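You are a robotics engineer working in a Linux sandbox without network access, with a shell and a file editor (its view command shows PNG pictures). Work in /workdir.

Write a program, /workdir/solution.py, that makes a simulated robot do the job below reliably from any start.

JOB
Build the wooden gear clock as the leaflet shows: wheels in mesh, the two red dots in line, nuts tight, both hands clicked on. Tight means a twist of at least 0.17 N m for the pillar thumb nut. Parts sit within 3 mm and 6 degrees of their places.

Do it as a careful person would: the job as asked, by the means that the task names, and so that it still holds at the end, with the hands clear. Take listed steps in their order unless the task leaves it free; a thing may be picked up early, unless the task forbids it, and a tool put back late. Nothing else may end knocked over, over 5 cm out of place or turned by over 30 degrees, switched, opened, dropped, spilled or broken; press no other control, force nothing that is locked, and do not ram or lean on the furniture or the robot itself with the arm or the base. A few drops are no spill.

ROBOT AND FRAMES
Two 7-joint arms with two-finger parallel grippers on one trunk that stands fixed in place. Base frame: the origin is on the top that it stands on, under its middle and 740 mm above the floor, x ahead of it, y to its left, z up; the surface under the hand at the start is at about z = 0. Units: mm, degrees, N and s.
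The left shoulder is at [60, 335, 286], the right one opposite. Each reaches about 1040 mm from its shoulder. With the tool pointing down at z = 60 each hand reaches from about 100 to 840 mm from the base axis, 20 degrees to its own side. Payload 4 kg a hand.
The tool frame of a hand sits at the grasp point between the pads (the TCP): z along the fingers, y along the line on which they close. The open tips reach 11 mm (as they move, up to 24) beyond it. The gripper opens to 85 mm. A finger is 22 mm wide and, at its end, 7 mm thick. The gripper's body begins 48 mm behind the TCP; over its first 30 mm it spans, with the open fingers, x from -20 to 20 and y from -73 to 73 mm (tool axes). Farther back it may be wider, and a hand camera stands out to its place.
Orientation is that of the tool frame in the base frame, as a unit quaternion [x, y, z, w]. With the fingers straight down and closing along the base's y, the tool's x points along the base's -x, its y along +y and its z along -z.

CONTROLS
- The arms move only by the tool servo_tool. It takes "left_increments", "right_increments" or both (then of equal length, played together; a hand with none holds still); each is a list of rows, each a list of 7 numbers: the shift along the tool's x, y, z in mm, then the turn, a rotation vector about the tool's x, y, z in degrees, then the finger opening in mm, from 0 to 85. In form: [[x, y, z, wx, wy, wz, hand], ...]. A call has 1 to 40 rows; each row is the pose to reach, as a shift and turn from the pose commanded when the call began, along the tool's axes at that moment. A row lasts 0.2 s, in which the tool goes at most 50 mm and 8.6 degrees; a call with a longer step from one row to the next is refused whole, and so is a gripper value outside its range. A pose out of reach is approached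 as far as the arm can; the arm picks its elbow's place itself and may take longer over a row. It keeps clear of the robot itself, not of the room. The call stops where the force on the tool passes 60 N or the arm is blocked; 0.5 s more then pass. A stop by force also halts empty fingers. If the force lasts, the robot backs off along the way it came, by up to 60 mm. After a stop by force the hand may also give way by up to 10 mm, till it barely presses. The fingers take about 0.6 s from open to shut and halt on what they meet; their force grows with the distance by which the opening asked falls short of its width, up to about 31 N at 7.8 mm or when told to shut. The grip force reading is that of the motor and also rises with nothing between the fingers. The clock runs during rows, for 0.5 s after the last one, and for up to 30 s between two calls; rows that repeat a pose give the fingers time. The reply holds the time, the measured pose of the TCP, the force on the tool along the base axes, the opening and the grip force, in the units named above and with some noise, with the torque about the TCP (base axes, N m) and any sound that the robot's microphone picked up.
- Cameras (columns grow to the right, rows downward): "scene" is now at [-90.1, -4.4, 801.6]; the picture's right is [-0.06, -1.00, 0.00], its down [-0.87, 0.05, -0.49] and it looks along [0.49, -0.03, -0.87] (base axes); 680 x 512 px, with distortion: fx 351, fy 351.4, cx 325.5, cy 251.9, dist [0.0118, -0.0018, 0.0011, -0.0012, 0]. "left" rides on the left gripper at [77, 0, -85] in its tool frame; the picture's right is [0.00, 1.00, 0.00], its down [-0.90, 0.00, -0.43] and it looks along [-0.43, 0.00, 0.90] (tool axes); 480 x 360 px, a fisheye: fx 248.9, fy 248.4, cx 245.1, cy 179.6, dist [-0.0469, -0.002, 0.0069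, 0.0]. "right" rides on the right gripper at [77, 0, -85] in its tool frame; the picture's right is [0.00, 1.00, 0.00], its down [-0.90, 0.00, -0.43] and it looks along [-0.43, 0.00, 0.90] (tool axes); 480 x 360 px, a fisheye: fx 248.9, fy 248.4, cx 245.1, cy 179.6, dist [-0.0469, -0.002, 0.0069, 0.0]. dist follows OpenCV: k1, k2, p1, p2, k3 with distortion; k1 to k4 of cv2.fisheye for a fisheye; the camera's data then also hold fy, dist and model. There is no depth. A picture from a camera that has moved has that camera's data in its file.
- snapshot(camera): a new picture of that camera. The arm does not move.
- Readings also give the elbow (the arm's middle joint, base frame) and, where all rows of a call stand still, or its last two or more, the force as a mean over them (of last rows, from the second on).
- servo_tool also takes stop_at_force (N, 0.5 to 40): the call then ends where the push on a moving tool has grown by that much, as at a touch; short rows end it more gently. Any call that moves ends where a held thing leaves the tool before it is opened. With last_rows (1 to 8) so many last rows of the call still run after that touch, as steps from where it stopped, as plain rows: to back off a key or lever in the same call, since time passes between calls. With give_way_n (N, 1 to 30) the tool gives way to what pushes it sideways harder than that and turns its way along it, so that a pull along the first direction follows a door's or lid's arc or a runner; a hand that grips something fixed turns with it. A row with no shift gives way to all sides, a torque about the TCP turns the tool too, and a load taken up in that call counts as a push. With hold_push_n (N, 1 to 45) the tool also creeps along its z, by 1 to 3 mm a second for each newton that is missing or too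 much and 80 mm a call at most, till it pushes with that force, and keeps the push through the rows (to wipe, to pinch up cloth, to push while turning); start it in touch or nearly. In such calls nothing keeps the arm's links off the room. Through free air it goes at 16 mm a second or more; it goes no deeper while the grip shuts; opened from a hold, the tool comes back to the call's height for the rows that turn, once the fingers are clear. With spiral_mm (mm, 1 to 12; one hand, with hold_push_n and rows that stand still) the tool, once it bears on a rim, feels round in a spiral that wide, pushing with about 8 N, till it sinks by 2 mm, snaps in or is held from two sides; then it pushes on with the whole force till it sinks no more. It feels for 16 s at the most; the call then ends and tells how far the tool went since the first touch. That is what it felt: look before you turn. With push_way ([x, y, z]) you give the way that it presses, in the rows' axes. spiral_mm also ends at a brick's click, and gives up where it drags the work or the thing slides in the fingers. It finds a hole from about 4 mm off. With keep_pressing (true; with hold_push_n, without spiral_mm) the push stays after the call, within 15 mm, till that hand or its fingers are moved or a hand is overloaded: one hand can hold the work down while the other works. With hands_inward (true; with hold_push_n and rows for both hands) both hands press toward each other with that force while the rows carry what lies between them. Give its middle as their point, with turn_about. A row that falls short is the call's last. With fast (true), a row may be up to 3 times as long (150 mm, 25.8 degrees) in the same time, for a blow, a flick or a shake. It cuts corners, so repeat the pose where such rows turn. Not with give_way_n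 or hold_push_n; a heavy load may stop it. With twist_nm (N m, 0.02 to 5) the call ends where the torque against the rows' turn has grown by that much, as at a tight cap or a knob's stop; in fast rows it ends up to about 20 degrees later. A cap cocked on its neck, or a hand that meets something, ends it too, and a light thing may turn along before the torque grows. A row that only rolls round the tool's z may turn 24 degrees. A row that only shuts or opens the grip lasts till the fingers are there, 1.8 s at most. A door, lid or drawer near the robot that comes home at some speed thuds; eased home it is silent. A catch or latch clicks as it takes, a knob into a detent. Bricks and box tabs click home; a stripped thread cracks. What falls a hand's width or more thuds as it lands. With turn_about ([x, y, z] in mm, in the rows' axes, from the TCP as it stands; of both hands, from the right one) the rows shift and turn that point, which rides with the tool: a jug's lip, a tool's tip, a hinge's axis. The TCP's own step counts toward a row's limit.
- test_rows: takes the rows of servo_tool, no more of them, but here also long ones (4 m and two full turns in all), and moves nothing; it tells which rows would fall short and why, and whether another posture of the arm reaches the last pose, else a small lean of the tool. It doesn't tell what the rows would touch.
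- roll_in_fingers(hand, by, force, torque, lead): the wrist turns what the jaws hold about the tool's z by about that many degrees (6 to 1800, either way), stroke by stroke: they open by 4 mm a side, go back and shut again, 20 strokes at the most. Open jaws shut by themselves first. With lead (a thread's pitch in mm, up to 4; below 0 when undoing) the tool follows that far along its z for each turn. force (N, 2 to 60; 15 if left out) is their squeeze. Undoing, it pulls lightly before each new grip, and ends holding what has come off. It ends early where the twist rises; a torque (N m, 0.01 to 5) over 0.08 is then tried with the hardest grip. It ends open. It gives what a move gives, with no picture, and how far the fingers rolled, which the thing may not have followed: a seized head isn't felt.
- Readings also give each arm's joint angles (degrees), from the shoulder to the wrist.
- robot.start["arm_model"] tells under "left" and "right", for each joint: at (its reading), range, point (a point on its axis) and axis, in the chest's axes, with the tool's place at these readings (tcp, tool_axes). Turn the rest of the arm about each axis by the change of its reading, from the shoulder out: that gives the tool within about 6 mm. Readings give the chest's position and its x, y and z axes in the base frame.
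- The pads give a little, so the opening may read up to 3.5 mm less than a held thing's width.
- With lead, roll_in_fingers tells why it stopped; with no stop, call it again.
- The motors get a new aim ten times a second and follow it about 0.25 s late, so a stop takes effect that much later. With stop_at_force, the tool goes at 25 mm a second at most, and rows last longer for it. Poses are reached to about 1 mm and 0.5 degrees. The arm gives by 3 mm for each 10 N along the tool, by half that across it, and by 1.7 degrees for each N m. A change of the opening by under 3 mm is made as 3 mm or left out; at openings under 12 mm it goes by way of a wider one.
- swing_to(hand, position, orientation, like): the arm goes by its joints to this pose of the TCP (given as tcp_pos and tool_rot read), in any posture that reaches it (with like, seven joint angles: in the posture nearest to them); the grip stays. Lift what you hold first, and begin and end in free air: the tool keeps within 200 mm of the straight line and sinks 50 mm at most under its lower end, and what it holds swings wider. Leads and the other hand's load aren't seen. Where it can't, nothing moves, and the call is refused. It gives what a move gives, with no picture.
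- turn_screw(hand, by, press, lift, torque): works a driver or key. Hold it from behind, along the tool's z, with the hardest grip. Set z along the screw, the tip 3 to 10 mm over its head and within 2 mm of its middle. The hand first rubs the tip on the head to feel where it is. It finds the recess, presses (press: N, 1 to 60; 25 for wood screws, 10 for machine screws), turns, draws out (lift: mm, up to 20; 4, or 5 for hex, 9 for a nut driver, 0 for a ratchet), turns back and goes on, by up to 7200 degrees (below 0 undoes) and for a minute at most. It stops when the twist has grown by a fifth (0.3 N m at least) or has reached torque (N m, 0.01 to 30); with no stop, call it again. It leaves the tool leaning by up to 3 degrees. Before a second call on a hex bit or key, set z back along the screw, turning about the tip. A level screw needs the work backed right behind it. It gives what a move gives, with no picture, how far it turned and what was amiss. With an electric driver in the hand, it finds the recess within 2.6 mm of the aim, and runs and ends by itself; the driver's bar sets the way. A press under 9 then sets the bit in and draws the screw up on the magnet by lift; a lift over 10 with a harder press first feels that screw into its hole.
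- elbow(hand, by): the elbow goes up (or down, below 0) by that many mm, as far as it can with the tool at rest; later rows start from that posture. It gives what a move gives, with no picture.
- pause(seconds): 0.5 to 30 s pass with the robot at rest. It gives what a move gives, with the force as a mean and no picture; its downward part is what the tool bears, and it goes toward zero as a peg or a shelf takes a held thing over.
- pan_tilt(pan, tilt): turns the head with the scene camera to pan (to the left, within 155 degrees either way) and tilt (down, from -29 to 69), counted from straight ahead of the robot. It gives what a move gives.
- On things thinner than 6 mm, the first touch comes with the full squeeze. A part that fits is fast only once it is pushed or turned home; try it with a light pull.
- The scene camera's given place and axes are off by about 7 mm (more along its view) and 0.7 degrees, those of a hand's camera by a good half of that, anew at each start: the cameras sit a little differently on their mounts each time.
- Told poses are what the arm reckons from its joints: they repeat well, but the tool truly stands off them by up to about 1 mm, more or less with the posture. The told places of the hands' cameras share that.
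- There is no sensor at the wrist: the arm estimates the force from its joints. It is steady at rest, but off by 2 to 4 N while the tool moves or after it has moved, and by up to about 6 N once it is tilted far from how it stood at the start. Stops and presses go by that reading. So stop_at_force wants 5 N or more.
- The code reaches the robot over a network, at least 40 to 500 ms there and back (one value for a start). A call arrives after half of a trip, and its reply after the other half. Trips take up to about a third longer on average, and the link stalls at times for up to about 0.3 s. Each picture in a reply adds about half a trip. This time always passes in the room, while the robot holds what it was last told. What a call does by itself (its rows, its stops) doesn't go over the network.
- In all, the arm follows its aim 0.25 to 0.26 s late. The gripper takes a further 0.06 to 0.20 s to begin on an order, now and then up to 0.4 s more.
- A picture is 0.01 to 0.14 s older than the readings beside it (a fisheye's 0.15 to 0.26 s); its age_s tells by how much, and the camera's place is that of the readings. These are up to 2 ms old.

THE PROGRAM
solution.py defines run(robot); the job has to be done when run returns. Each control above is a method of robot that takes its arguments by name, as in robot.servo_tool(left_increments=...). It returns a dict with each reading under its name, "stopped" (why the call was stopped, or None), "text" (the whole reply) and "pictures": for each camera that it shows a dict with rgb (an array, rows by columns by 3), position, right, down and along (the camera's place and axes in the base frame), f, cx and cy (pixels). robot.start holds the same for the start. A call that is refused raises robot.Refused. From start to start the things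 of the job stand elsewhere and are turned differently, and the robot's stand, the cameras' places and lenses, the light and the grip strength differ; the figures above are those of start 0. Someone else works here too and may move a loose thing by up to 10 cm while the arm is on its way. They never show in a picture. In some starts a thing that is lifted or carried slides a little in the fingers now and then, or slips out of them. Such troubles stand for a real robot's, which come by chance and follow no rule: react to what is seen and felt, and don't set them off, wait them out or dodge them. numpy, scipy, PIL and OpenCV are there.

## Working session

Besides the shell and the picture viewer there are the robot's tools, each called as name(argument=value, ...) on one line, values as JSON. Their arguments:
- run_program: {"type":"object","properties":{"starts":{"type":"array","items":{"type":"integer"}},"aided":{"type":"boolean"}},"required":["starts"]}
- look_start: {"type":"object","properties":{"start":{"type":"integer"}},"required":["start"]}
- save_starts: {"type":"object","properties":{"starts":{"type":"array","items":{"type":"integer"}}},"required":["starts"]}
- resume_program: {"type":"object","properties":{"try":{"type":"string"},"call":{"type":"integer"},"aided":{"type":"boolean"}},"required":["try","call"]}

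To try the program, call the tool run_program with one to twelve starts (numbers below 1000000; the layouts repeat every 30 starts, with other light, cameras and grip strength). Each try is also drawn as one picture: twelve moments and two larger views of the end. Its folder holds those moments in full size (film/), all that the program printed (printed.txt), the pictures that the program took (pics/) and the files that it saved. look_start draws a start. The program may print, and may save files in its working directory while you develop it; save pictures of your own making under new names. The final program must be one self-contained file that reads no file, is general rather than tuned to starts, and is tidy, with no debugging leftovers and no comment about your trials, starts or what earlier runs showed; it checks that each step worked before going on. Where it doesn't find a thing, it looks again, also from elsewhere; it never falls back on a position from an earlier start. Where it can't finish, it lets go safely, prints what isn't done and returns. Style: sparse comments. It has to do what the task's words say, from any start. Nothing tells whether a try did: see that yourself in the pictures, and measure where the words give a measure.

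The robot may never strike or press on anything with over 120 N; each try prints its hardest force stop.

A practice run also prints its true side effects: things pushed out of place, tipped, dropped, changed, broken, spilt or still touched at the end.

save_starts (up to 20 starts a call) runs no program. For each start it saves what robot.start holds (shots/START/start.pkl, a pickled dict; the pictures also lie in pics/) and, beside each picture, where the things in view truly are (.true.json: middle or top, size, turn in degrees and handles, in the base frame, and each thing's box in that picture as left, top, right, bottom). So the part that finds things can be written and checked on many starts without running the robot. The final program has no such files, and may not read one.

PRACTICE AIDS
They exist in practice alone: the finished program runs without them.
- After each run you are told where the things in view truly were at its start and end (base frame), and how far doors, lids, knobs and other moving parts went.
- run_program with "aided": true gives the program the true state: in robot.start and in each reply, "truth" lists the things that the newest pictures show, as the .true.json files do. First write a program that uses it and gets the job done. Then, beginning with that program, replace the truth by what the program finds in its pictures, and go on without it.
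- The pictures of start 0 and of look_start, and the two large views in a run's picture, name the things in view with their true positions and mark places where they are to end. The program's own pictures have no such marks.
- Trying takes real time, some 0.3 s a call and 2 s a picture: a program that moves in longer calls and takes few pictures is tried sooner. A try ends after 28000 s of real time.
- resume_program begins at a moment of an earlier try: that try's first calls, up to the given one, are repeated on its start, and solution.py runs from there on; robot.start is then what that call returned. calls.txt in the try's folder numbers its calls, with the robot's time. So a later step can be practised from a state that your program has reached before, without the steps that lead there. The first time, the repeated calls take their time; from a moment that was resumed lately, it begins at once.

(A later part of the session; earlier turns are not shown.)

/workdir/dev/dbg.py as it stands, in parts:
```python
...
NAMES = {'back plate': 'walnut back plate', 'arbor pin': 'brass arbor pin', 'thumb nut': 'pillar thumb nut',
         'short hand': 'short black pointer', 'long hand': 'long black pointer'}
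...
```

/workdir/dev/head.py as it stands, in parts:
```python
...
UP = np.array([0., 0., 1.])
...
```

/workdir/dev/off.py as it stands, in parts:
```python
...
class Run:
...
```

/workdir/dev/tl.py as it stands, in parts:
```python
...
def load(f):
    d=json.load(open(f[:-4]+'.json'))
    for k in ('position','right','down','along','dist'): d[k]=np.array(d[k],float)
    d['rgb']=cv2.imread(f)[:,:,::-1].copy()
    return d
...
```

```bash
cd /workdir; cat dev/dbg.py dev/mk.py dev/off.py dev/shown.py dev/ed.py
```

```text
# ---- development only
import base64, pickle, time, traceback
DBG = dict(call=CALL0, t=0., truth=[], n=0, t0=time.time())
NAMES = {'back plate': 'walnut back plate', 'arbor pin': 'brass arbor pin', 'thumb nut': 'pillar thumb nut',
         'short hand': 'short black pointer', 'long hand': 'long black pointer'}


def fmt(x):
    if isinstance(x, (float, np.floating)):
        return '%.2f' % x if abs(x) < 10 else '%.1f' % x
    if isinstance(x, (np.ndarray, list, tuple)):
        return '[' + ' '.join(fmt(v) for v in x) + ']'
    return str(x)


def log(*a):
    with open('log.txt', 'a') as f:
        f.write('%d %.0fs ' % (DBG['call'], DBG['t']) + ' '.join(fmt(x) for x in a) + '\n')


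def err(part):
    name = NAMES.get(part.shape.name, part.shape.name)
    T = [t for t in DBG['truth'] if t['name'] == name]
    if not T:
        return ''
    mid = part.point([0, 0, 35]) if 'plate' in name else part.point([{'short hand': 17, 'long hand': 33}.get(part.shape.name, 0), 0, part.shape.height / 2])
    t = min(T, key=lambda t: np.linalg.norm(mid - t['centre']))
    return 'ERR' + fmt((mid - t['centre']).round(1)) + ' T%d' % t['tilt'] + (' S%.1f' % wrap(part.spin - t['yaw'] - 90, part.shape.period) if part.shape.period else '')


def nut_truth(robot, hand):
    if not DBG['truth']:
        return ''
    robot.snapshot(camera=hand.side)
    return [(t['name'][:8], t['centre'], t['yaw'], t['tilt']) for t in DBG['truth'] if ('nut' in t['name'] and apart(t['centre'], hand.pos) < 30) or 'plate' in t['name']]


def tag_picture(p):
    p.call = DBG['call']
    DBG.setdefault('pics', {})[p.call] = dict(side=p.hand.side, tool=p.tool, truth=DBG['truth'])


def packed(p):
    return p and (p.shape.name, p.pos, p.axes, p.score)


def show(tag, p, parts, others=(), centre=None, prior=None):
    DBG.setdefault('cases', []).append(dict(tag=tag, call=p.call, mount=p.hand.mount.copy(), part=packed(parts[0]), prior=packed(prior), others=[packed(o) for o in others], built=[packed(b) for b in DBG['job'].built]))
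    with open('cases.pkl', 'wb') as f:
        pickle.dump((DBG['pics'], DBG['cases']), f)
    c = p.project(parts[0].middle if centre is None else centre)
    r = 14 if centre is not None else max(14, parts[0].shape.radius, parts[0].shape.height / 2)
    half = float(np.clip(1.6 * r * p.pixels_per_mm(parts[0].middle), 35, 200))
    zoom = 160 / half
    M = np.array([[zoom, 0, zoom * (half - c[0])], [0, zoom, zoom * (half - c[1])]], float)
    im = cv2.warpAffine((255 * (p.rgb / 255) ** .8).astype(np.uint8), M, (320, 320), flags=cv2.INTER_CUBIC)
    for q in parts:
        for u, v in p.project(p.trace(q, others)[0]) @ M[:, :2].T + M[:, 2]:
            if 0 <= u < 319 and 0 <= v < 319:
                im[int(v):int(v) + 2, int(u):int(u) + 2] = (0, 255, 255)
    im = np.ascontiguousarray(im[::-1, ::-1, ::-1])
    DBG['n'] += 1
    cv2.putText(im, '%d %s %.2f' % (DBG['call'], tag, parts[0].score), (4, 14), 0, .5, (0, 255, 255))
    DBG.setdefault('ims', []).append((DBG['call'], tag, cv2.imencode('.jpg', im)[1].tobytes()))
    with open('shown.pkl', 'wb') as f:
        pickle.dump(DBG['ims'], f)


class Spy:
    def __init__(self, robot):
        self.robot, self.start, self.Refused = robot, robot.start, robot.Refused
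        DBG['truth'] = robot.start.get('truth', [])

    def __getattr__(self, name):
        def call(**kw):
            DBG['call'] += 1
            try:
                o = getattr(self.robot, name)(**kw)
            except self.Refused as e:
                log('REFUSED', name, e)
                raise
            DBG['t'] = o.get('time', DBG['t'])
            if name == 'snapshot':
                DBG['truth'] = o.get('truth', [])
            if name == 'test_rows':
                if 'fall short' in o['text']:
                    log('   ~', o['text'][-170:].replace('\n', ' '))
            else:
                extra = [l for l in o['text'].splitlines() if l.startswith('heard') or 'short' in l[:60] or (l.startswith('stopped') and 'stop_at_force' not in kw)]
                if extra:
                    log('   !', name, ' | '.join(extra)[:260])
            return o
        return call


SHAPES = {s.name: s for s in (PLATE, CANNON, PIN, MINUTE_WHEEL, HOUR_WHEEL, PILLAR, RING, NUT, SHORT_HAND, LONG_HAND)}


def checkpoint(job):
    pack = lambda p: (p.shape.name, p.pos.tolist(), p.axes.tolist(), float(p.score))
    state = dict(plate=pack(job.plate), levels={k: float(v) for k, v in job.levels.items()}, done=len(SEATS) - len(job.todo), built=[pack(p) for p in job.built],
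                 loose=[pack(p) for p in job.loose], mounts=[h.mount.tolist() for h in job.hands], parked=[h.parked for h in job.hands])
    with open('states.txt', 'a') as f:
        f.write('%d %r\n' % (DBG['call'], state))
    log('== step', state['done'], job.todo[0].shape.name, 'real %.0f' % (time.time() - DBG['t0']))
    if state['done'] >= STOP_AT:
        raise Trouble('dev stop')


def restore(job):
    DBG['job'] = job
    if not STATE:
        return False
    unpack = lambda p: Part(SHAPES[p[0]], np.array(p[1]), np.array(p[2]), p[3])
    job.plate, job.levels, job.todo = unpack(STATE['plate']), STATE['levels'], SEATS[STATE['done']:]
    job.built, job.loose = [unpack(p) for p in STATE['built']], [unpack(p) for p in STATE['loose']]
    for h, m, k in zip(job.hands, STATE['mounts'], STATE['parked']):
        h.mount, h.parked = np.array(m), k
    return True
# usage: mk.py [final] [stop=N] [tries=N] [resume=RUN:STEP]
import sys, glob, re, ast, os
os.chdir('/workdir/dev')
o = dict(a.split('=') if '=' in a else (a, 1) for a in sys.argv[1:])
src = [open(f + '.py').read().strip('\n') for f in ('head', 'shapes', 'vision', 'motion', 'grips', 'task')]
text = '\n\n\n'.join(src) + '\n'
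if 'final' in o:
    text = text.replace("        if not restore(job):  #DBG\n            job.survey()", "        job.survey()")
    text = ''.join(l for l in text.splitlines(True) if '#DBG' not in l)
else:
    state, call = None, 0
    if 'resume' in o:
        run, step = o['resume'].split(':')
        d = sorted(glob.glob(f'../runs/{run}*'))[0]
        for l in open(d + '/states.txt'):
            c, s = l.split(' ', 1); s = ast.literal_eval(s)
            if s['done'] == int(step): state, call = s, int(c)
        print('resume', os.path.basename(d), 'call', call)
    text += f"\n\nSTATE, CALL0, STOP_AT, MAX_TRIES = {state!r}, {call}, {o.get('stop', 99)}, {o.get('tries', 6)}\n" + open('dbg.py').read()
compile(text, 'solution.py', 'exec')
open('../solution.py', 'w').write(text)
print(len(text.splitlines()), 'lines')
# offline helpers on top of the solution's modules
import glob, json, os, pickle, types, sys
os.environ.setdefault('OMP_NUM_THREADS','1')
for _m in ('head','shapes','vision','motion','grips','task'): exec(compile(open(f'/workdir/dev/{_m}.py').read(),_m,'exec'))
STATE,CALL0,STOP_AT,MAX_TRIES=None,0,99,6
exec(open('/workdir/dev/dbg.py').read())
def tag_picture(p): pass
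def show(*a,**k): pass
def log(*a): print(' '.join(fmt(x) for x in a))
from tl import load, save, grid, gam
class FH:
    def __init__(s, side): s.side = side; s.mount = np.zeros(6)
CT = np.array([[0, 1, 0], [-.9026, 0, -.4305], [-.4305, 0, .9026]]).T
def pic(f, hand, gap=85.):
    d = load(f); u,_,vt=np.linalg.svd(np.array([d['right'],d['down'],d['along']]).T); A = u@vt @ CT.T
    hand.pos, hand.axes, hand.gap = d['position'] - A @ CAMERA_PLACE, A, gap
    p = Picture(d, hand); p.name = f.split('/')[-1][:-4]; return p
def rundir(run): return sorted(glob.glob(f'/workdir/runs/{run}*'))[0]
def pics(run, hand, a=1, b=9999, gap=85.):
    fs=sorted(glob.glob(f'{rundir(run)}/pics/*_{hand.side}.png'), key=lambda f: int(f.split('/')[-1].split('_')[0]))
    return [pic(f, hand, gap) for f in fs if a<=int(f.split('/')[-1].split('_')[0])<=b]
def unpack(p): return p and Part(SHAPES[p[0]],np.array(p[1]),np.array(p[2]),p[3])
class Run:
    def __init__(s,run):
        s.dir=rundir(run); s.name=os.path.basename(s.dir); s.meta,s.cases=pickle.load(open(s.dir+'/cases.pkl','rb'))
        for c in s.cases:
            c['part'],c['prior']=unpack(c['part']),unpack(c['prior']); c['built']=[unpack(b) for b in c['built']]; c['others']=[unpack(o) for o in c['others']]
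            c['others']=[replace(o,shape=joined(c['built'])) if o.shape is PLATE else o for o in c['others']]
        fs=sorted(glob.glob(s.dir+'/pics/*.png'),key=lambda f:int(f.split('/')[-1].split('_')[0])); ks=sorted(s.meta); s.files={}
        J=[(f,np.array(json.load(open(f[:-4]+'.json'))['position'])) for f in fs]; i=0
        for k in ks:
            m=s.meta[k]; e=m['tool'][0]+m['tool'][1]@CAMERA_PLACE
            while np.linalg.norm(J[i][1]-e)>.6: i+=1
            s.files[k]=J[i][0]; i+=1
        s.mounts={s.meta[c['call']]['side']:c['mount'] for c in s.cases}
    def pic(s,call):
        m=s.meta[call]; h=FH(m['side']); h.mount=s.mounts.get(h.side,np.zeros(6)).copy(); h.pos,h.axes,h.gap=m['tool']
        p=Picture(load(s.files[call]),h); p.call=call; DBG['truth']=m['truth']; return p
def overlay(p, parts, centre=None, half=40, zoom=4, others=(), g=.8, draw=True, text=''):
    c = p.project(parts[0].middle if centre is None else centre) if half else np.array([240, 180])
    hx, hy = (half, half) if half else (240, 180)
    M = np.array([[zoom, 0, zoom * (hx - c[0])], [0, zoom, zoom * (hy - c[1])]], float)
    im = cv2.warpAffine(gam(p.rgb, g), M, (int(2 * hx * zoom), int(2 * hy * zoom)), flags=cv2.INTER_CUBIC)
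    for q in parts if draw else []:
        pts = p.trace(q, [o for o in list(parts) + list(others) if o is not q])[0]
        for u, v in p.project(pts) @ M[:, :2].T + M[:, 2]:
            if 0 <= v < im.shape[0] - 1 and 0 <= u < im.shape[1] - 1: im[int(round(v)), int(round(u))] = (0, 255, 255)
            if zoom >= 3: cv2.circle(im, (int(round(u)), int(round(v))), 1, (0, 255, 255), -1)
    im=np.ascontiguousarray(im[::-1, ::-1]); cv2.putText(im,text,(4,14),0,.5,(255,255,0)); return im
def fake_job(start=0):
    st=pickle.load(open(f'/workdir/shots/{start}/start.pkl','rb')); st.setdefault('stopped',None); st.setdefault('text','')
    job=Job(types.SimpleNamespace(start=st))
    for h in job.hands:
        h.pos,h.axes=np.array([330.,h.sign*470,360]),tool_axes(h.sign*90); h.aim=h.pos,h.axes; h.joints=[h.sign*25,5,0,95,0,80,115]
    return job
np.set_printoptions(precision=2, suppress=True, linewidth=170)
# usage: shown.py RUN from to [ncols] [tags]
import sys,glob,pickle,cv2,numpy as np
from tl import grid
d=sorted(glob.glob(f'/workdir/runs/{sys.argv[1]}*'))[0]; a,b=int(sys.argv[2]),int(sys.argv[3]); n=int(sys.argv[4]) if len(sys.argv)>4 else 5
tags=sys.argv[5].split(',') if len(sys.argv)>5 else None
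ims=[cv2.imdecode(np.frombuffer(x,np.uint8),1) for c,t,x in pickle.load(open(d+'/shown.pkl','rb')) if a<=c<=b and (not tags or t in tags)]
cv2.imwrite('/workdir/v/a.png',grid(ims,n)); print(len(ims))
def sub(f,a,b,n=1):
    f='/workdir/dev/'+f; s=open(f).read(); assert s.count(a)>=1,(f,a); assert n==0 or s.count(a)==1,('many',f,a); open(f,'w').write(s.replace(a,b))
def between(f,a,b,new):
    f='/workdir/dev/'+f; s=open(f).read(); i=s.index(a); j=s.index(b,i) if b else len(s); open(f,'w').write(s[:i]+new+s[j:])
```

```bash
cd /workdir; for r in 60 31; do echo "=== $r"; grep -n -e TROUBLE -e DONE -e '!' -e '== step' runs/018_start$r/log.txt | grep -v "twist at the wrist" | cut -c1-200 | head -70; done
```

```text
=== 60
23:78 103s == step 0 cannon pinion real 420
38:112 179s DONE cannon pinion
39:112 179s == step 1 arbor pin real 481
58:156 228s TROUBLE arbor pin it has not stayed on its seat
74:199 283s DONE arbor pin
75:199 283s == step 2 minute wheel real 590
91:235 325s DONE minute wheel
92:235 325s == step 3 hour wheel real 630
108:271 371s DONE hour wheel
109:271 371s == step 4 ring pillar real 676
124:305 415s DONE ring pillar
125:305 415s == step 5 ring pillar real 724
140:337 457s DONE ring pillar
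141:337 457s == step 6 ring pillar real 770
156:369 497s DONE ring pillar
157:369 497s == step 7 chapter ring real 814
170:401 538s DONE chapter ring
171:401 538s == step 8 thumb nut real 857
184:432 580s TROUBLE thumb nut it cannot be seated as it lies in the fingers
208:487 644s    ! servo_tool stopped in row 2 (right hand): the torque grew by the amount asked; the commanded pose is now the measured one
220:510 847s DONE thumb nut
221:510 847s == step 9 thumb nut real 1365
239:563 931s    ! servo_tool stopped in row 12 (right hand): the torque grew by the amount asked; the commanded pose is now the measured one
248:580 1070s DONE thumb nut
249:580 1070s == step 10 thumb nut real 1789
290:720 1247s TROUBLE thumb nut it does not go onto its seat
304:759 1296s TROUBLE thumb nut it cannot be seated as it lies in the fingers
343:855 1403s TROUBLE thumb nut it does not go onto its seat
=== 31
24:78 104s == step 0 cannon pinion real 439
45:175 264s DONE cannon pinion
46:175 264s == step 1 arbor pin real 587
65:219 312s TROUBLE arbor pin it has not stayed on its seat
68:239 339s TROUBLE arbor pin the right hand cannot get at it
70:251 353s TROUBLE arbor pin the left hand cannot get at it
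```

```bash
cd /workdir; for r in 31; do echo "=== $r"; grep -v -e spare -e stock -e leaning runs/018_start$r/log.txt | cut -c1-220 | sed -n 1,140p; done
```

```text
=== 31
24 27s pads 0.89 [0.08 0.81 1.14 -0.14 -0.09 -0.30]
24 27s plate? [[[319.0 -16.2 0.15] -4.99 0.78] [[401.2 -282.8 -4.35] 179.9 0.63]]
40 54s calibrated left [0.05 0.00 1.67 -0.46 -0.36 -0.61] [320.6 -15.2 -0.54] -4.92 0.16 [0.78 0.77 0.78 0.75 0.76 0.74] ERR[1.50 0.80 -0.50] T0 S0.1
62 77s pads 0.90 [1.81 1.18 -3.42 -0.01 -0.45 0.38]
62 77s plate? [[[319.6 -16.3 -0.02] -4.96 0.72] [[410.5 -273.7 -5.47] 136.8 0.26]]
78 104s calibrated right [2.18 1.51 -3.48 0.02 -0.60 0.55] [319.4 -16.4 0.09] -5.17 0.15 [0.78 0.77 0.78 0.74 0.76 0.66] ERR[0.30 -0.30 0.10] T0 S-0.2
78 104s == step 0 cannon pinion real 439
88 146s inspected left cannon pinion [389.6 192.9 10.4] 0.00 14.2 0.32 ERR[0.60 1.90 -7.60] T0 S-12.8
122 192s inspected right cannon pinion [492.9 -265.0 17.7] 102.0 80.0 0.20 ERR[99.4 -481.0 -31.8] T0 S17.0
148 230s inspected left cannon pinion [390.0 191.6 17.0] 0.00 6.81 0.53 ERR[1.00 0.60 -1.00] T0 S15.8
149 230s grip left 40 0.30 [390.0 191.6 65.0] 97.5 0
152 233s hover [-0.36 -0.65 -0.04] 0.55 ERR[0.60 -0.00 -1.00] T0 S16.1
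154 237s closed 16.1 [-0.11 0.70 0.28] [-0.40 -0.40 -0.70]
160 243s in hand [0.64 0.00 48.3] [-0.63 -0.36 -0.05] [0.00 0.00 6.33] 0.50 | slid [1.56 -0.35 -0.01] [-0.02 2.60 0.47] 0.52 ERR[0.30 0.50 -1.20] T0 S-1.3
160 243s plate [0.90 1.15 0.00] 0.29 0.82 ERR[1.30 0.80 -0.50] T0 S0.1
160 243s    near [-0.17 -0.14 0.00] 0.64
164 247s in hand [0.01 -0.36 48.2] [-0.10 -0.08 0.10] [-0.00 -0.00 2.22] 0.52 | slid [-0.35 -0.12 -0.09] [-0.00 -0.62 2.01] 0.53 ERR[0.70 0.70 -0.90] T0 S-3.3
164 247s plate [-0.19 0.02 0.00] 0.07 0.77 ERR[0.90 0.70 -0.50] T0 S0.2
164 247s    near [-0.31 -0.41 0.00] 0.47
166 250s lowered 64.9 [-0.07 0.22 31.9] [-0.70 0.70 -1.70] True
169 259s lowered 32.2 [0.08 -0.25 -0.80] [-0.20 -0.20 0.00] True
175 264s plate [0.58 0.47 0.00] 0.04 0.76 ERR[1.70 1.10 -0.50] T0 S0.2
175 264s seated? [-0.28 -0.16 -0.11] 35.1 0.56 ERR[0.40 -0.00 -0.70] T0 S15.2
175 264s DONE cannon pinion
175 264s == step 1 arbor pin real 587
183 272s inspected left arbor pin [245.8 248.5 10.4] 0.00 -0.00 0.64 ERR[0.80 0.50 -1.90] T0
184 272s grip left 40 24.1 [245.8 248.6 49.5] 90.0 16
187 275s hover [-0.13 -0.27 0.06] 0.61 ERR[0.60 0.20 -1.80] T0
189 279s closed 9.90 [-0.43 0.16 -0.21] [-1.60 -0.70 -2.40]
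195 284s in hand [10.9 0.00 37.3] [0.10 0.13 -0.04] [-0.00 -0.00 1.30] 0.25 | slid [-3.87 -0.84 4.50] [0.01 5.02 -0.28] 0.48 ERR[-0.30 -1.20 -1.80] T0
195 284s plate [0.58 -0.32 0.00] -0.07 0.88 ERR[2.30 0.80 -0.50] T0 S0.1
195 284s    near [-0.26 0.22 0.00] 0.62
199 289s in hand [7.04 -0.84 41.8] [0.19 0.00 -0.14] [0.00 -0.00 -0.70] 0.49 | slid [1.57 0.04 -1.46] [0.00 1.24 -0.12] 0.52 ERR[0.80 6.30 -5.10] T5
199 289s plate [-0.72 -0.26 0.00] 0.15 0.77 ERR[1.30 0.80 -0.50] T0 S0.2
199 289s    near [0.28 0.15 0.00] 0.41
201 293s lowered 27.4 [0.09 0.25 4.37] [-2.20 0.80 -2.40] True
204 296s lowered 27.6 [0.37 -0.27 4.56] [-1.50 0.30 -2.60] True
207 300s lowered 27.6 [0.78 -0.02 4.59] [-2.20 0.20 -2.60] True
210 303s lowered 27.3 [0.53 0.77 4.28] [-2.30 0.30 -2.60] True
213 306s lowered 27.4 [0.61 0.20 4.39] [-2.60 -0.40 -2.90] True
219 312s plate [-0.44 -0.01 0.00] -0.03 0.81 ERR[1.60 1.00 -0.50] T0 S0.1
219 312s seated? [-0.14 0.01 3.64] 0.00 0.09 ERR[7.80 -21.1 4.80] T99
219 312s TROUBLE arbor pin it has not stayed on its seat
237 337s inspected right arbor pin [280.2 34.3 38.7] 94.6 -50.7 0.55 ERR[0.90 -0.80 -1.70] T99
239 339s TROUBLE arbor pin the right hand cannot get at it
249 351s inspected left arbor pin [281.0 35.8 37.3] 94.0 -87.1 0.55 ERR[1.50 0.50 -2.90] T99
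251 353s TROUBLE arbor pin the left hand cannot get at it
```

```bash
cd /workdir/dev; python3 shown.py 018_start31 176 260 5; for r in 60 50; do echo "=== $r"; grep -v -e spare -e stock -e leaning ../runs/018_start$r/log.txt | cut -c1-220 | awk '/step 1 /,/step 2 /'; done
```

```text
13
=== 60
112 179s == step 1 arbor pin real 481
120 187s inspected left arbor pin [290.6 261.0 12.0] 0.00 0.01 0.59 ERR[0.60 2.00 -0.30] T0
121 187s grip left 40 13.2 [290.6 261.1 50.3] 90.0 8
124 190s hover [-0.08 -0.78 0.06] 0.57 ERR[0.60 1.20 -0.20] T0
126 194s closed 9.90 [0.55 0.37 0.07] [-0.20 -0.60 0.20]
132 200s in hand [5.92 0.00 37.8] [-0.54 0.74 -0.06] [0.00 -0.00 -0.04] 0.27 | slid [-5.09 -0.09 7.84] [-0.06 5.81 1.44] 0.35 ERR[-0.30 1.50 -0.10] T0
132 200s plate [-0.14 -0.17 0.00] -0.04 0.81 ERR[0.40 1.60 0.50] T0 S0.0
132 200s    near [0.07 0.04 0.00] 0.62
136 205s in hand [5.38 0.74 37.8] [0.19 0.29 0.07] [0.00 0.00 -0.45] 0.30 | slid [3.08 -0.03 3.06] [0.27 10.9 -2.07] 0.44 ERR[-0.80 0.80 0.40] T0
136 205s plate [0.43 -1.00 0.00] 0.11 0.71 ERR[0.90 0.60 0.50] T0 S0.1
136 205s    near [0.04 0.16 0.00] 0.45
138 209s lowered 27.3 [0.46 -0.20 4.32] [0.40 0.60 0.50] True
141 212s lowered 27.4 [0.26 -0.38 4.42] [0.70 -1.10 -0.60] True
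144 216s lowered 27.2 [0.27 -0.31 4.22] [-0.20 -0.50 -0.50] True
147 219s lowered 27.0 [-0.52 -0.34 4.02] [0.30 -0.30 -0.80] True
150 222s lowered 26.8 [-0.74 -0.15 3.82] [-0.30 -0.80 -0.20] True
156 228s plate [0.16 0.18 0.00] 0.04 0.78 ERR[0.60 1.80 0.50] T0 S0.1
156 228s seated? [-0.02 -0.11 -9.66] -0.00 0.06 ERR[5.20 20.9 -6.50] T99
156 228s TROUBLE arbor pin it has not stayed on its seat
172 247s inspected left arbor pin [268.0 84.9 42.4] 100.9 59.3 0.55 ERR[0.80 2.10 1.10] T99
173 247s grip left 6 82.3 [252.1 50.3 59.1] 65.2 40
176 251s hover [-2.07 -2.70 -0.11] 0.51 ERR[-1.10 -0.70 1.00] T99
178 255s closed 9.90 [-0.31 -0.15 0.29] [-0.30 -1.20 0.30]
184 263s in hand [-18.4 0.00 37.8] [-1.44 -0.15 -0.39] [0.00 0.00 2.51] 0.55 | slid [-9.01 -0.16 6.48] [0.08 -3.98 1.90] 0.57 ERR[0.10 1.80 0.30] T3
184 263s plate [-0.01 1.68 0.00] -0.11 0.66 ERR[0.60 3.50 0.50] T0 S-0.0
184 263s    near [0.01 -0.13 0.00] 0.28
188 268s in hand [-19.9 -0.15 37.4] [-0.48 0.04 -0.11] [0.00 0.00 0.19] 0.54 | slid [2.09 -0.03 -2.41] [-0.00 2.24 0.70] 0.47 ERR[-0.40 1.90 -0.50] T2
188 268s plate [0.05 -1.64 0.00] -0.01 0.70 ERR[0.70 1.90 0.50] T0 S-0.0
188 268s    near [0.00 0.00 0.00] 0.00
190 272s lowered 26.2 [0.49 -0.30 3.23] [0.60 3.10 0.50] True
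193 276s lowered 23.2 [0.12 -0.97 0.21] [0.80 3.00 0.00] True
199 283s plate [0.27 -2.07 0.00] -0.21 0.73 ERR[-0.10 1.40 0.50] T0 S-0.2
199 283s seated? [0.02 -0.04 -1.03] -0.00 0.58 ERR[0.70 1.80 -0.80] T0
199 283s DONE arbor pin
199 283s == step 2 minute wheel real 590
=== 50
124 222s == step 1 arbor pin real 533
132 232s inspected left arbor pin [263.2 251.1 24.2] 100.8 -79.7 0.58 ERR[-0.90 -0.50 1.90] T99
133 232s grip left 1 83.8 [263.0 290.4 40.2] 90.2 -45
136 238s hover [0.57 1.45 0.05] 0.54 ERR[-0.20 0.90 1.90] T99
138 242s closed 9.60 [0.13 0.16 -0.03] [-1.70 1.80 -0.20]
144 252s in hand [16.5 0.00 39.2] [0.47 -0.16 0.04] [-0.00 -0.00 -0.11] 0.50 | slid [0.83 -0.22 1.44] [0.05 7.03 -0.57] 0.54 ERR[-1.00 -2.20 -0.10] T2
144 252s plate [-2.57 -1.34 0.00] -0.60 0.60 ERR[-3.80 -1.90 0.30] T0 S-0.6
144 252s    near [0.00 0.00 0.00] 0.00
148 258s in hand [17.0 -0.16 39.2] [-0.35 -1.39 -0.12] [0.00 0.00 -4.67] 0.03 | slid [-0.13 -1.37 6.88] [-0.41 -4.71 -4.70] 0.11 ERR[-0.80 -2.10 0.30] T2
148 258s plate [3.17 1.11 0.00] 1.14 0.44 ERR[-0.60 -0.80 0.30] T0 S0.6
148 258s    near [0.00 0.00 0.00] 0.00
153 263s in hand [16.7 -1.54 39.1] [0.16 1.29 -0.04] [0.00 -0.00 3.78] 0.49 | slid [0.58 1.35 0.91] [-0.35 6.97 3.99] 0.55 ERR[-1.50 -1.90 -0.10] T2
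153 263s plate [-2.48 -0.82 0.00] -0.92 0.65 ERR[-3.10 -1.60 0.30] T0 S-0.4
153 263s    near [0.00 0.00 0.00] 0.00
157 269s in hand [16.8 -0.26 39.1] [-0.46 -0.33 -0.14] [0.00 0.00 -0.87] 0.08 | slid [3.04 -0.50 0.21] [0.00 4.48 -1.52] 0.13 ERR[-0.90 -1.70 0.50] T2
157 269s plate [1.66 0.33 0.00] 1.12 0.60 ERR[-1.50 -1.30 0.30] T0 S0.8
157 269s    near [0.00 0.00 0.00] 0.00
159 273s lowered 30.4 [0.87 -0.45 7.37] [0.30 -0.60 0.20] True
165 278s in hand [16.4 -0.59 38.9] [0.13 0.20 0.01] [-0.00 -0.00 0.78] 0.53 | slid [0.49 0.11 1.56] [-0.03 6.76 0.34] 0.60 ERR[-1.40 -1.40 0.40] T2
165 278s plate [-0.07 0.03 0.00] 0.02 0.60 ERR[-3.20 -1.60 0.30] T0 S-0.3
165 278s    near [0.00 0.00 0.00] 0.00
169 285s in hand [16.5 -0.39 39.0] [0.14 -0.94 0.02] [-0.00 0.00 -3.05] 0.06 | slid [5.28 0.34 10.4] [0.22 -11.8 1.69] 0.20 ERR[-1.60 -1.80 -0.40] T1
169 285s plate [1.71 0.29 0.00] 0.70 0.52 ERR[-1.50 -1.30 0.30] T0 S0.3
169 285s    near [0.00 0.00 0.00] 0.00
171 290s lowered 21.0 [0.25 -0.14 -1.99] [0.50 1.10 3.40] False
177 298s plate [1.56 0.03 0.00] 0.24 0.66 ERR[-1.60 -1.60 0.30] T0 S-0.1
177 298s seated? [0.15 -0.07 -2.70] 0.00 0.01 ERR[-21.7 -14.2 -0.70] T99
177 298s TROUBLE arbor pin it has not stayed on its seat
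193 320s inspected left arbor pin [293.1 86.1 39.1] 96.1 -165.5 0.58 ERR[-0.90 -0.80 -1.80] T99
195 324s TROUBLE arbor pin the left hand cannot get at it
205 338s inspected right arbor pin [295.0 87.5 41.9] 99.5 -138.7 0.56 ERR[0.90 0.60 -0.00] T99
206 338s grip right 6 81.4 [327.5 107.3 59.4] -148.5 40
209 345s hover [-0.63 -0.68 0.04] 0.55 ERR[0.20 0.00 0.00] T99
211 350s closed 10.1 [-1.13 -0.46 -0.17] [0.00 0.50 5.70]
213 352s    ~ t's body; short by 8.0 mm and 4.0 degrees; no clear posture reaches the last pose from here; it does with the tool turned by [7.0, 2.0, 13.0] degrees about the base axes)
218 361s in hand [-17.1 0.00 36.9] [0.37 -0.30 0.14] [0.00 0.00 1.54] 0.52 | slid [-0.51 0.07 1.63] [-0.00 1.41 -0.78] 0.56 ERR[0.10 0.20 -0.30] T2
218 361s plate [1.41 1.71 0.00] 0.49 0.71 ERR[-0.20 0.10 0.40] T0 S0.4
218 361s    near [-0.23 0.18 0.00] 0.40
222 368s in hand [-16.7 -0.30 37.1] [0.46 0.03 0.19] [-0.00 -0.00 0.29] 0.38 | slid [5.13 0.70 -3.26] [0.11 6.10 -2.45] 0.50 ERR[0.20 0.10 0.20] T3
222 368s plate [0.11 -0.24 0.00] -0.16 0.74 ERR[-0.30 0.10 0.40] T0 S0.2
222 368s    near [0.00 0.00 0.00] 0.00
224 372s lowered 29.7 [-0.28 -0.51 6.72] [2.20 0.60 4.40] True
229 386s TROUBLE arbor pin it cannot be seated as it lies in the fingers
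232 388s    ~ right hand would fall short: row 2 (row 2: joint 6 at its end (1 is at the shoulder); short by 26.0 mm and 1.0 degrees; another posture of the arm reaches the last pose)
```

View /workdir/v/a.png

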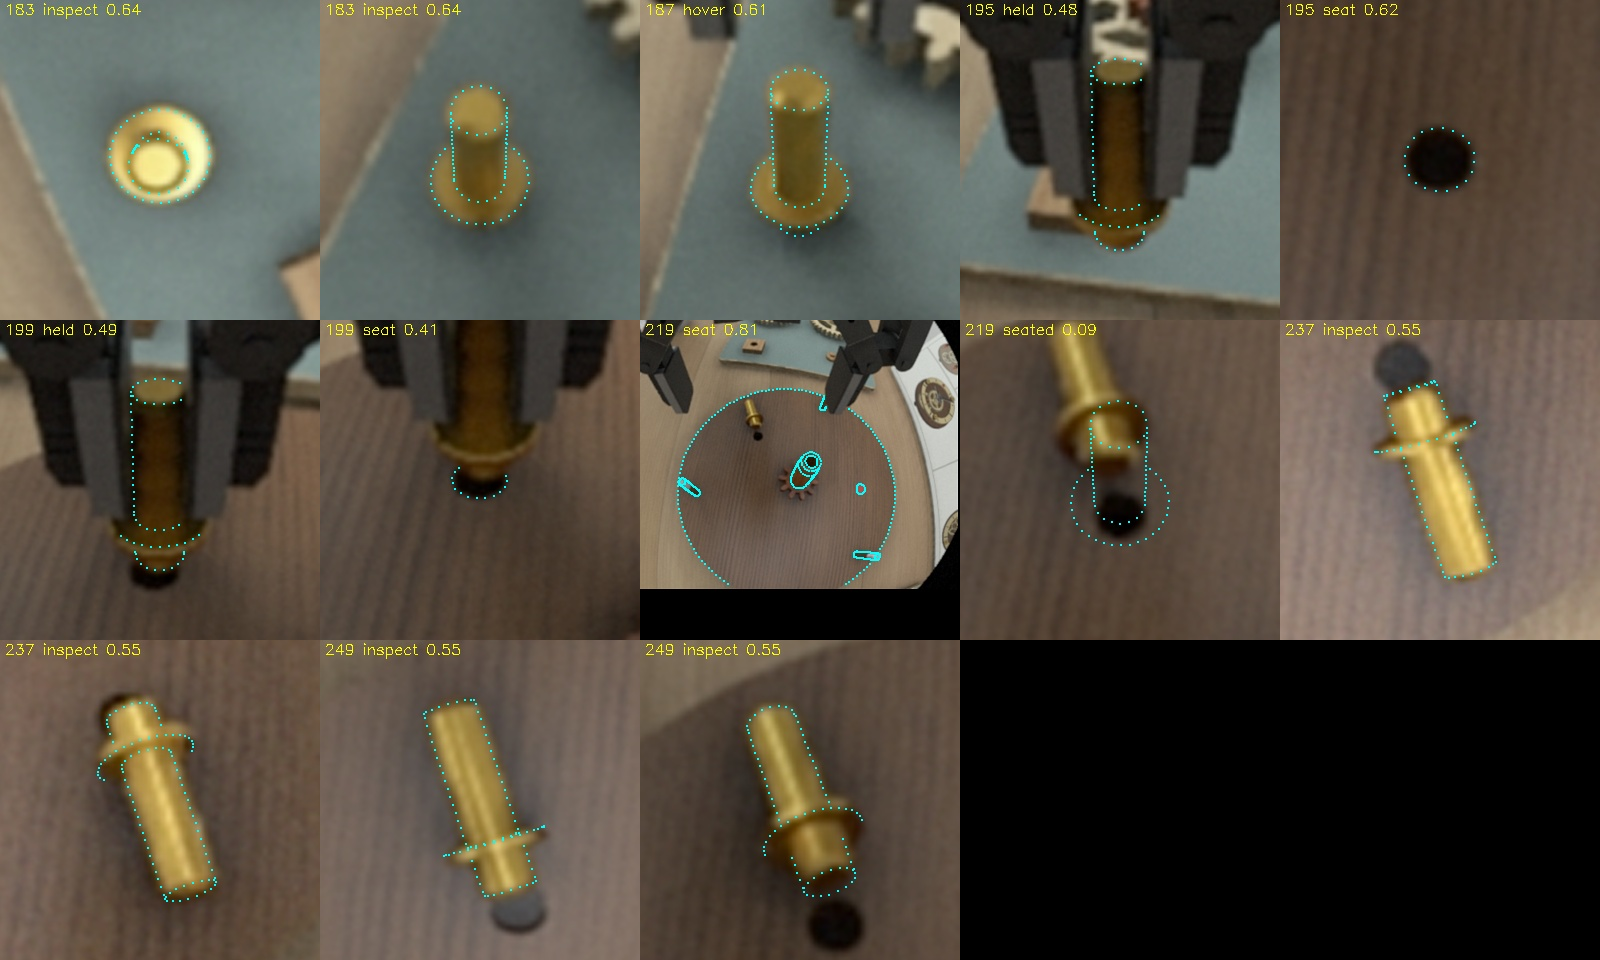

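```bash
cd /workdir/dev; r=40; grep -v -e spare -e stock -e leaning ../runs/018_start$r/log.txt | cut -c1-200 | sed -n 7,60p; r=33;  grep -v -e spare -e stock -e leaning ../runs/018_start$r/log.txt | cut -c1-200 | awk '/step 11 /,/step 13 /'
```

```text
78 90s == step 0 cannon pinion real 406
88 132s inspected left cannon pinion [395.3 212.0 41.0] 116.3 80.1 0.26 ERR[-1.90 9.00 -14.5] T0 S8.1
140 201s inspected left cannon pinion [392.0 179.9 16.9] 0.00 15.2 0.52 ERR[-1.00 -0.10 -1.10] T0 S15.2
141 201s grip left 40 0.30 [392.0 179.9 64.9] 97.5 0
144 203s hover [0.24 0.61 0.05] 0.53 ERR[-0.70 0.50 -1.00] T0 S14.5
146 207s closed 15.0 [0.23 -0.15 0.22] [0.60 -0.20 0.40]
152 212s in hand [-0.06 0.00 48.1] [0.08 0.18 -0.02] [0.00 0.00 0.82] 0.17 | slid [4.20 0.26 -2.20] [0.13 9.36 -1.50] 0.39 ERR[0.20 -0.20 -4.20] T0 S11.7
152 212s plate [-1.56 -1.19 0.00] -0.12 0.80 ERR[-1.20 -0.30 -0.30] T0 S-0.2
152 212s    near [0.24 0.17 0.00] 0.69
156 215s in hand [4.14 0.26 45.9] [0.13 -0.20 -0.07] [0.00 -0.00 0.05] 0.38 | slid [0.54 -0.15 -0.73] [-0.00 -0.28 0.16] 0.37 ERR[0.10 0.10 -2.80] T10 S14.7
156 215s plate [0.18 0.02 0.00] 0.34 0.72 ERR[-0.80 -0.10 -0.30] T0 S0.2
156 215s    near [0.33 0.21 0.00] 0.58
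158 218s lowered 65.4 [0.35 -0.20 32.4] [-0.10 0.00 0.20] True
164 222s in hand [4.27 0.06 45.9] [0.25 0.33 -0.02] [0.00 -0.00 0.49] 0.42 | slid [0.28 0.38 0.22] [-0.00 0.41 0.43] 0.42 ERR[-0.80 -0.10 -2.70] T10 S14.2
164 222s plate [-0.02 -0.12 0.00] 0.23 0.75 ERR[-1.00 -0.30 -0.30] T0 S0.1
164 222s    near [0.39 0.29 0.00] 0.54
168 225s in hand [4.52 0.39 45.9] [-0.42 0.06 -0.23] [-0.00 0.00 -0.75] 0.46 | slid [-0.72 0.02 0.69] [0.03 0.96 -0.71] 0.47 ERR[-0.50 0.30 -3.10] T10 S15.0
168 225s plate [-0.59 0.01 0.00] 0.13 0.71 ERR[-1.20 0.00 -0.30] T0 S0.2
168 225s    near [0.55 0.38 0.00] 0.54
170 228s lowered 65.7 [-0.08 0.25 32.7] [-1.00 -0.50 0.50] True
173 232s lowered 65.8 [-0.28 0.95 32.8] [-0.70 -0.40 0.70] True
176 235s lowered 65.6 [-0.68 -0.06 32.6] [-0.80 -0.90 0.60] True
179 239s lowered 65.5 [-0.78 -1.01 32.5] [0.40 -0.50 1.10] True
182 242s lowered 65.7 [0.89 0.03 32.7] [0.50 0.00 -0.30] True
188 246s in hand [4.10 0.45 45.6] [0.16 -0.14 -0.08] [0.00 -0.00 1.89] 0.38 | slid [0.65 -0.13 -0.76] [0.00 -0.11 1.76] 0.37 ERR[-0.70 -0.40 -2.90] T10 S15.2
188 246s plate [-0.27 -0.07 0.00] -0.05 0.75 ERR[-0.90 -0.00 -0.30] T0 S0.0
188 246s    near [0.30 0.19 0.00] 0.51
192 249s in hand [4.26 0.31 45.5] [0.09 -0.12 -0.12] [-0.00 -0.00 0.21] 0.42 | slid [0.36 -0.12 -0.19] [0.00 0.43 0.19] 0.41 ERR[0.30 0.40 -2.50] T10 S15.0
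192 249s plate [-0.42 -0.20 0.00] 0.17 0.72 ERR[-1.00 -0.10 -0.30] T0 S0.2
192 249s    near [0.31 0.49 0.00] 0.58
194 252s lowered 66.2 [-0.52 1.80 33.2] [-0.40 0.20 0.90] True
197 256s lowered 65.8 [-1.72 1.00 32.8] [0.10 -0.70 -0.50] True
200 259s lowered 65.7 [-1.42 -0.60 32.7] [-1.30 0.10 0.80] True
203 262s lowered 65.4 [-1.52 -1.60 32.4] [-1.10 -0.10 0.20] True
206 266s lowered 65.4 [-0.12 -2.10 32.4] [0.00 -0.10 -0.60] True
209 270s lowered 65.6 [1.31 -1.24 32.6] [0.20 -0.50 0.30] True
212 273s lowered 65.8 [1.81 0.46 32.8] [0.30 0.30 0.20] True
215 276s lowered 65.8 [0.92 1.34 32.8] [-0.30 0.10 -0.10] True
220 286s TROUBLE cannon pinion it does not go onto its seat
236 305s inspected left cannon pinion [391.9 180.9 17.4] 0.00 22.6 0.51 ERR[-1.10 -0.10 -0.60] T0 S15.6
237 305s grip left 40 0.30 [391.9 180.9 65.3] 105.0 0
240 308s hover [0.11 0.53 0.08] 0.51 ERR[-1.00 0.50 -0.60] T0 S14.8
242 312s closed 15.0 [-0.08 0.22 -0.43] [-0.90 0.10 0.20]
248 317s in hand [0.22 0.00 47.5] [-0.77 0.27 -0.21] [-0.00 0.00 -4.37] 0.39 | slid [-2.12 0.35 4.21] [0.14 3.79 -3.13] 0.50 ERR[-0.30 0.10 0.40] T2 S15.1
248 317s plate [-0.71 -0.37 0.00] -0.04 0.78 ERR[-1.30 -0.20 -0.30] T0 S-0.0
248 317s    near [0.25 0.13 0.00] 0.67
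252 321s in hand [-1.91 0.35 51.7] [-0.20 0.06 -0.06] [-0.00 0.00 1.55] 0.45 | slid [-0.21 -0.02 -0.20] [-0.00 -0.24 1.65] 0.43 ERR[-1.50 4.30 -4.00] T2 S-3.7
252 321s plate [-0.30 0.07 0.00] 0.35 0.67 ERR[-1.30 -0.00 -0.30] T0 S0.3
252 321s    near [-0.00 0.42 0.00] 0.56
254 324s lowered 63.0 [-0.16 0.00 30.0] [-0.90 0.10 0.50] True
257 327s lowered 63.0 [0.30 -0.21 30.0] [-0.40 0.10 0.60] True
260 330s lowered 63.1 [-0.08 -0.06 30.1] [-1.00 -0.10 -0.30] True
263 333s lowered 62.9 [-0.16 -0.78 29.9] [-0.40 -0.70 -0.40] True
266 336s lowered 63.2 [-0.25 0.02 30.2] [-0.40 -0.90 -0.10] True
723 1240s == step 11 short hand real 2165
731 1247s inspected right short hand [371.5 -248.2 21.4] 0.00 -0.25 0.63 ERR[0.50 0.70 1.40] T0 S-0.3
732 1247s grip right 3 2.48 [371.5 -248.2 45.3] -180.3 0
735 1252s hover [0.88 -1.30 -0.06] 0.56 ERR[1.40 -0.40 1.30] T0 S0.4
737 1256s closed 30.7 [-0.15 0.63 0.22] [-0.50 -2.90 0.70]
743 1262s in hand [0.20 0.00 24.2] [-0.02 -0.09 0.05] [0.00 0.00 0.94] 0.49 | slid [2.43 0.07 0.11] [-0.06 10.8 0.64] 0.53 ERR[0.90 0.80 0.80] T0 S-0.6
743 1262s plate [-0.12 -0.19 0.00] -0.04 0.71 ERR[0.90 0.20 0.30] T0 S-0.5
743 1262s    near [0.23 0.16 0.00] 0.37
747 1266s in hand [0.18 -0.09 24.2] [-0.35 0.09 -0.02] [0.00 0.00 -1.01] 0.44 | slid [6.01 0.13 -5.03] [0.06 14.2 -0.74] 0.51 ERR[0.80 0.40 1.40] T0 S0.5
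747 1266s plate [-0.10 -0.08 0.00] 0.15 0.82 ERR[1.00 0.30 0.30] T0 S-0.4
747 1266s    near [-0.17 0.23 0.00] 0.28
749 1270s lowered 73.2 [0.26 -0.06 1.68] [0.70 0.40 1.90] True
755 1275s plate [-0.06 -0.08 0.00] 0.11 0.79 ERR[1.10 0.30 0.30] T0 S-0.4
755 1275s seated? [-0.05 -0.06 0.67] -0.66 0.61 ERR[0.80 0.10 0.50] T0 S-0.1
758 1281s    ! servo_tool heard: snap
758 1281s pressed 14 [0.24 0.73 -1.24] [0.70 -0.70 1.20] stopped in row 11 (right hand): the force on the tool changed by as much as was asked; the commanded pose now lies on the row's line, as far al
761 1284s DONE short hand
761 1284s == step 12 long hand real 2222
769 1291s inspected right long hand [371.6 -300.6 21.8] 0.00 -0.21 0.59 ERR[0.60 0.30 1.80] T0 S-0.2
770 1291s grip right 3 2.21 [371.6 -300.6 46.2] -180.2 0
773 1296s hover [0.96 -1.04 0.13] 0.55 ERR[1.60 -0.40 1.90] T0 S0.4
775 1300s closed 21.1 [0.39 0.10 -0.01] [0.20 -1.00 1.20]
781 1306s in hand [-0.49 0.00 24.3] [0.61 -0.39 0.04] [-0.00 -0.00 1.00] 0.37 | slid [-3.75 -0.04 4.91] [-0.02 -11.3 -0.10] 0.32 ERR[1.70 -1.40 3.80] T1 S-0.3
781 1306s plate [-0.35 -0.20 0.00] -0.07 0.72 ERR[0.70 0.10 0.30] T0 S-0.5
781 1306s    near [0.08 -0.31 0.00] 0.42
785 1310s in hand [0.13 -0.39 24.4] [0.46 0.20 -0.04] [-0.00 0.00 -0.05] 0.36 | slid [8.50 0.61 -6.34] [0.02 18.9 -0.16] 0.52 ERR[1.70 -2.00 4.20] T2 S-0.2
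785 1310s plate [-0.15 0.32 0.00] 0.03 0.79 ERR[0.70 0.10 0.30] T0 S-0.5
785 1310s    near [0.62 0.09 0.00] 0.12
787 1313s lowered 90.3 [0.50 -0.01 11.3] [-0.60 -0.40 2.20] True
792 1325s TROUBLE long hand it cannot be seated as it lies in the fingers
808 1344s inspected right long hand [372.8 -301.7 22.5] 0.00 0.57 0.53 ERR[0.80 -0.40 2.50] T0 S0.6
809 1344s grip right 3 0.04 [372.8 -301.7 46.9] -179.4 0
812 1348s hover [0.68 0.15 0.08] 0.52 ERR[1.50 -0.50 2.60] T0 S0.2
814 1353s closed 21.1 [-0.18 -0.15 -0.14] [-0.80 0.70 0.50]
820 1359s in hand [0.23 0.00 24.2] [0.59 -0.06 0.09] [0.00 0.00 0.12] 0.37 | slid [9.00 0.21 -5.79] [0.03 21.6 -0.24] 0.38 ERR[1.50 -1.60 3.10] T0 S-0.4
820 1359s plate [-0.12 -0.04 0.00] -0.03 0.71 ERR[0.70 -0.30 0.30] T0 S-0.5
820 1359s    near [-0.13 -0.03 0.00] 0.39
824 1363s in hand [0.82 -0.06 24.3] [0.10 0.16 -0.12] [0.00 -0.00 -0.26] 0.42 | slid [7.96 0.25 -5.93] [0.09 22.0 -0.65] 0.54 ERR[0.90 -1.10 2.90] T0 S-0.1
824 1363s plate [0.20 0.36 0.00] 0.06 0.79 ERR[0.80 0.10 0.30] T0 S-0.5
824 1363s    near [0.42 -0.46 0.00] 0.16
826 1366s lowered 90.4 [0.65 0.66 11.4] [-0.10 -0.20 -0.20] True
831 1377s TROUBLE long hand it cannot be seated as it lies in the fingers
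847 1396s inspected right long hand [372.6 -302.1 22.0] 0.00 1.48 0.52 ERR[0.60 -0.30 2.00] T0 S0.5
848 1396s grip right 3 0.04 [372.6 -302.1 46.5] -178.5 0
851 1400s hover [0.50 0.03 0.03] 0.52 ERR[1.10 -0.50 2.10] T0 S0.0
853 1405s closed 21.1 [0.46 -0.21 -0.28] [-1.60 -1.90 1.30]
857 1409s    ! servo_tool stopped in row 11 (right hand): the held thing left the tool; the commanded pose is now the measured one
859 1411s TROUBLE long hand the part slipped out of the fingers
```

```bash
cd /workdir/dev; cat > t11.py <<'E'
from off import *
for run in ['018_start35','018_start60','018_start31','018_start33','018_start40','018_start50']:
    R=Run(run); print('==',run); line=''; last=None
    for c in R.cases:
        if c['tag'] not in ('held','hover'): continue
        m=R.meta[c['call']]; nm=c['part'].shape.name; name=NAMES.get(nm,nm)
        T=[t for t in m['truth'] if t['name']==name]
        if c['tag']=='hover':
            print(line); line='%s %s:'%(nm[:8],m['side'][0])
            pitch=math.degrees(math.acos(-m['tool'][1][2,2])); line+=' p%.0f'%pitch
        if not T: continue
        t=min(T,key=lambda t:np.linalg.norm(np.array(t['centre'])-m['tool'][0]))
        loc=(np.array(t['centre'])-m['tool'][0]+(35*UP if c['tag']=='hover' else 0))@m['tool'][1]
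        line+=' %d(%.1f %.1f %.1f T%d)'%(c['call'],*loc,t['tilt'])
    print(line)
print(T[0])
E
python3 t11.py
```

```text
Traceback (most recent call last):
  File "/workdir/dev/t11.py", line 3, in <module>
    R=Run(run); print('==',run); line=''; last=None
  File "/workdir/dev/off.py", line 27, in __init__
    c['part'],c['prior']=unpack(c['part']),unpack(c['prior']); c['built']=[unpack(b) for b in c['built']]; c['others']=[unpack(o) for o in c['others']]
                         ~~~~~~^^^^^^^^^^^
  File "/workdir/dev/off.py", line 22, in unpack
    def unpack(p): return p and Part(SHAPES[p[0]],np.array(p[1]),np.array(p[2]),p[3])
                                     ~~~~~~^^^^^^
KeyError: 'minute pinion'
```

```bash
cd /workdir/dev; sed -i 's/for s in (PLATE, CANNON, PIN, MINUTE_WHEEL,/for s in (PLATE, CANNON, PIN, PINION, MINUTE_WHEEL,/' dbg.py; python3 t11.py
```

```text
Traceback (most recent call last):
  File "/workdir/dev/t11.py", line 3, in <module>
    R=Run(run); print('==',run); line=''; last=None
  File "/workdir/dev/off.py", line 33, in __init__
    while np.linalg.norm(J[i][1]-e)>.6: i+=1
                         ~^^^
IndexError: list index out of range
```

```bash
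cd /workdir/dev; for r in 35 60 31 33 40 50; do ls ../runs/018_start$r/pics | wc -l; done; ls ../runs/018_start35/pics | sort -n | tail -5; ls ../runs/018_start35; python3 - <<'E'
import pickle
for r in (35,60,31,33,40,50):
    m,c=pickle.load(open(f'/workdir/runs/018_start{r}/cases.pkl','rb')); print(r,len(m),max(m))
E
```

```text
328
312
106
330
130
96
886_right.png
890_right.json
890_right.png
905_right.json
905_right.png
calls.txt
cases.pkl
film
film.png
log.txt
pics
printed.txt
shown.pkl
solution.py
states.txt
35 136 846
60 138 827
31 50 249
33 139 851
40 62 338
50 45 222
```

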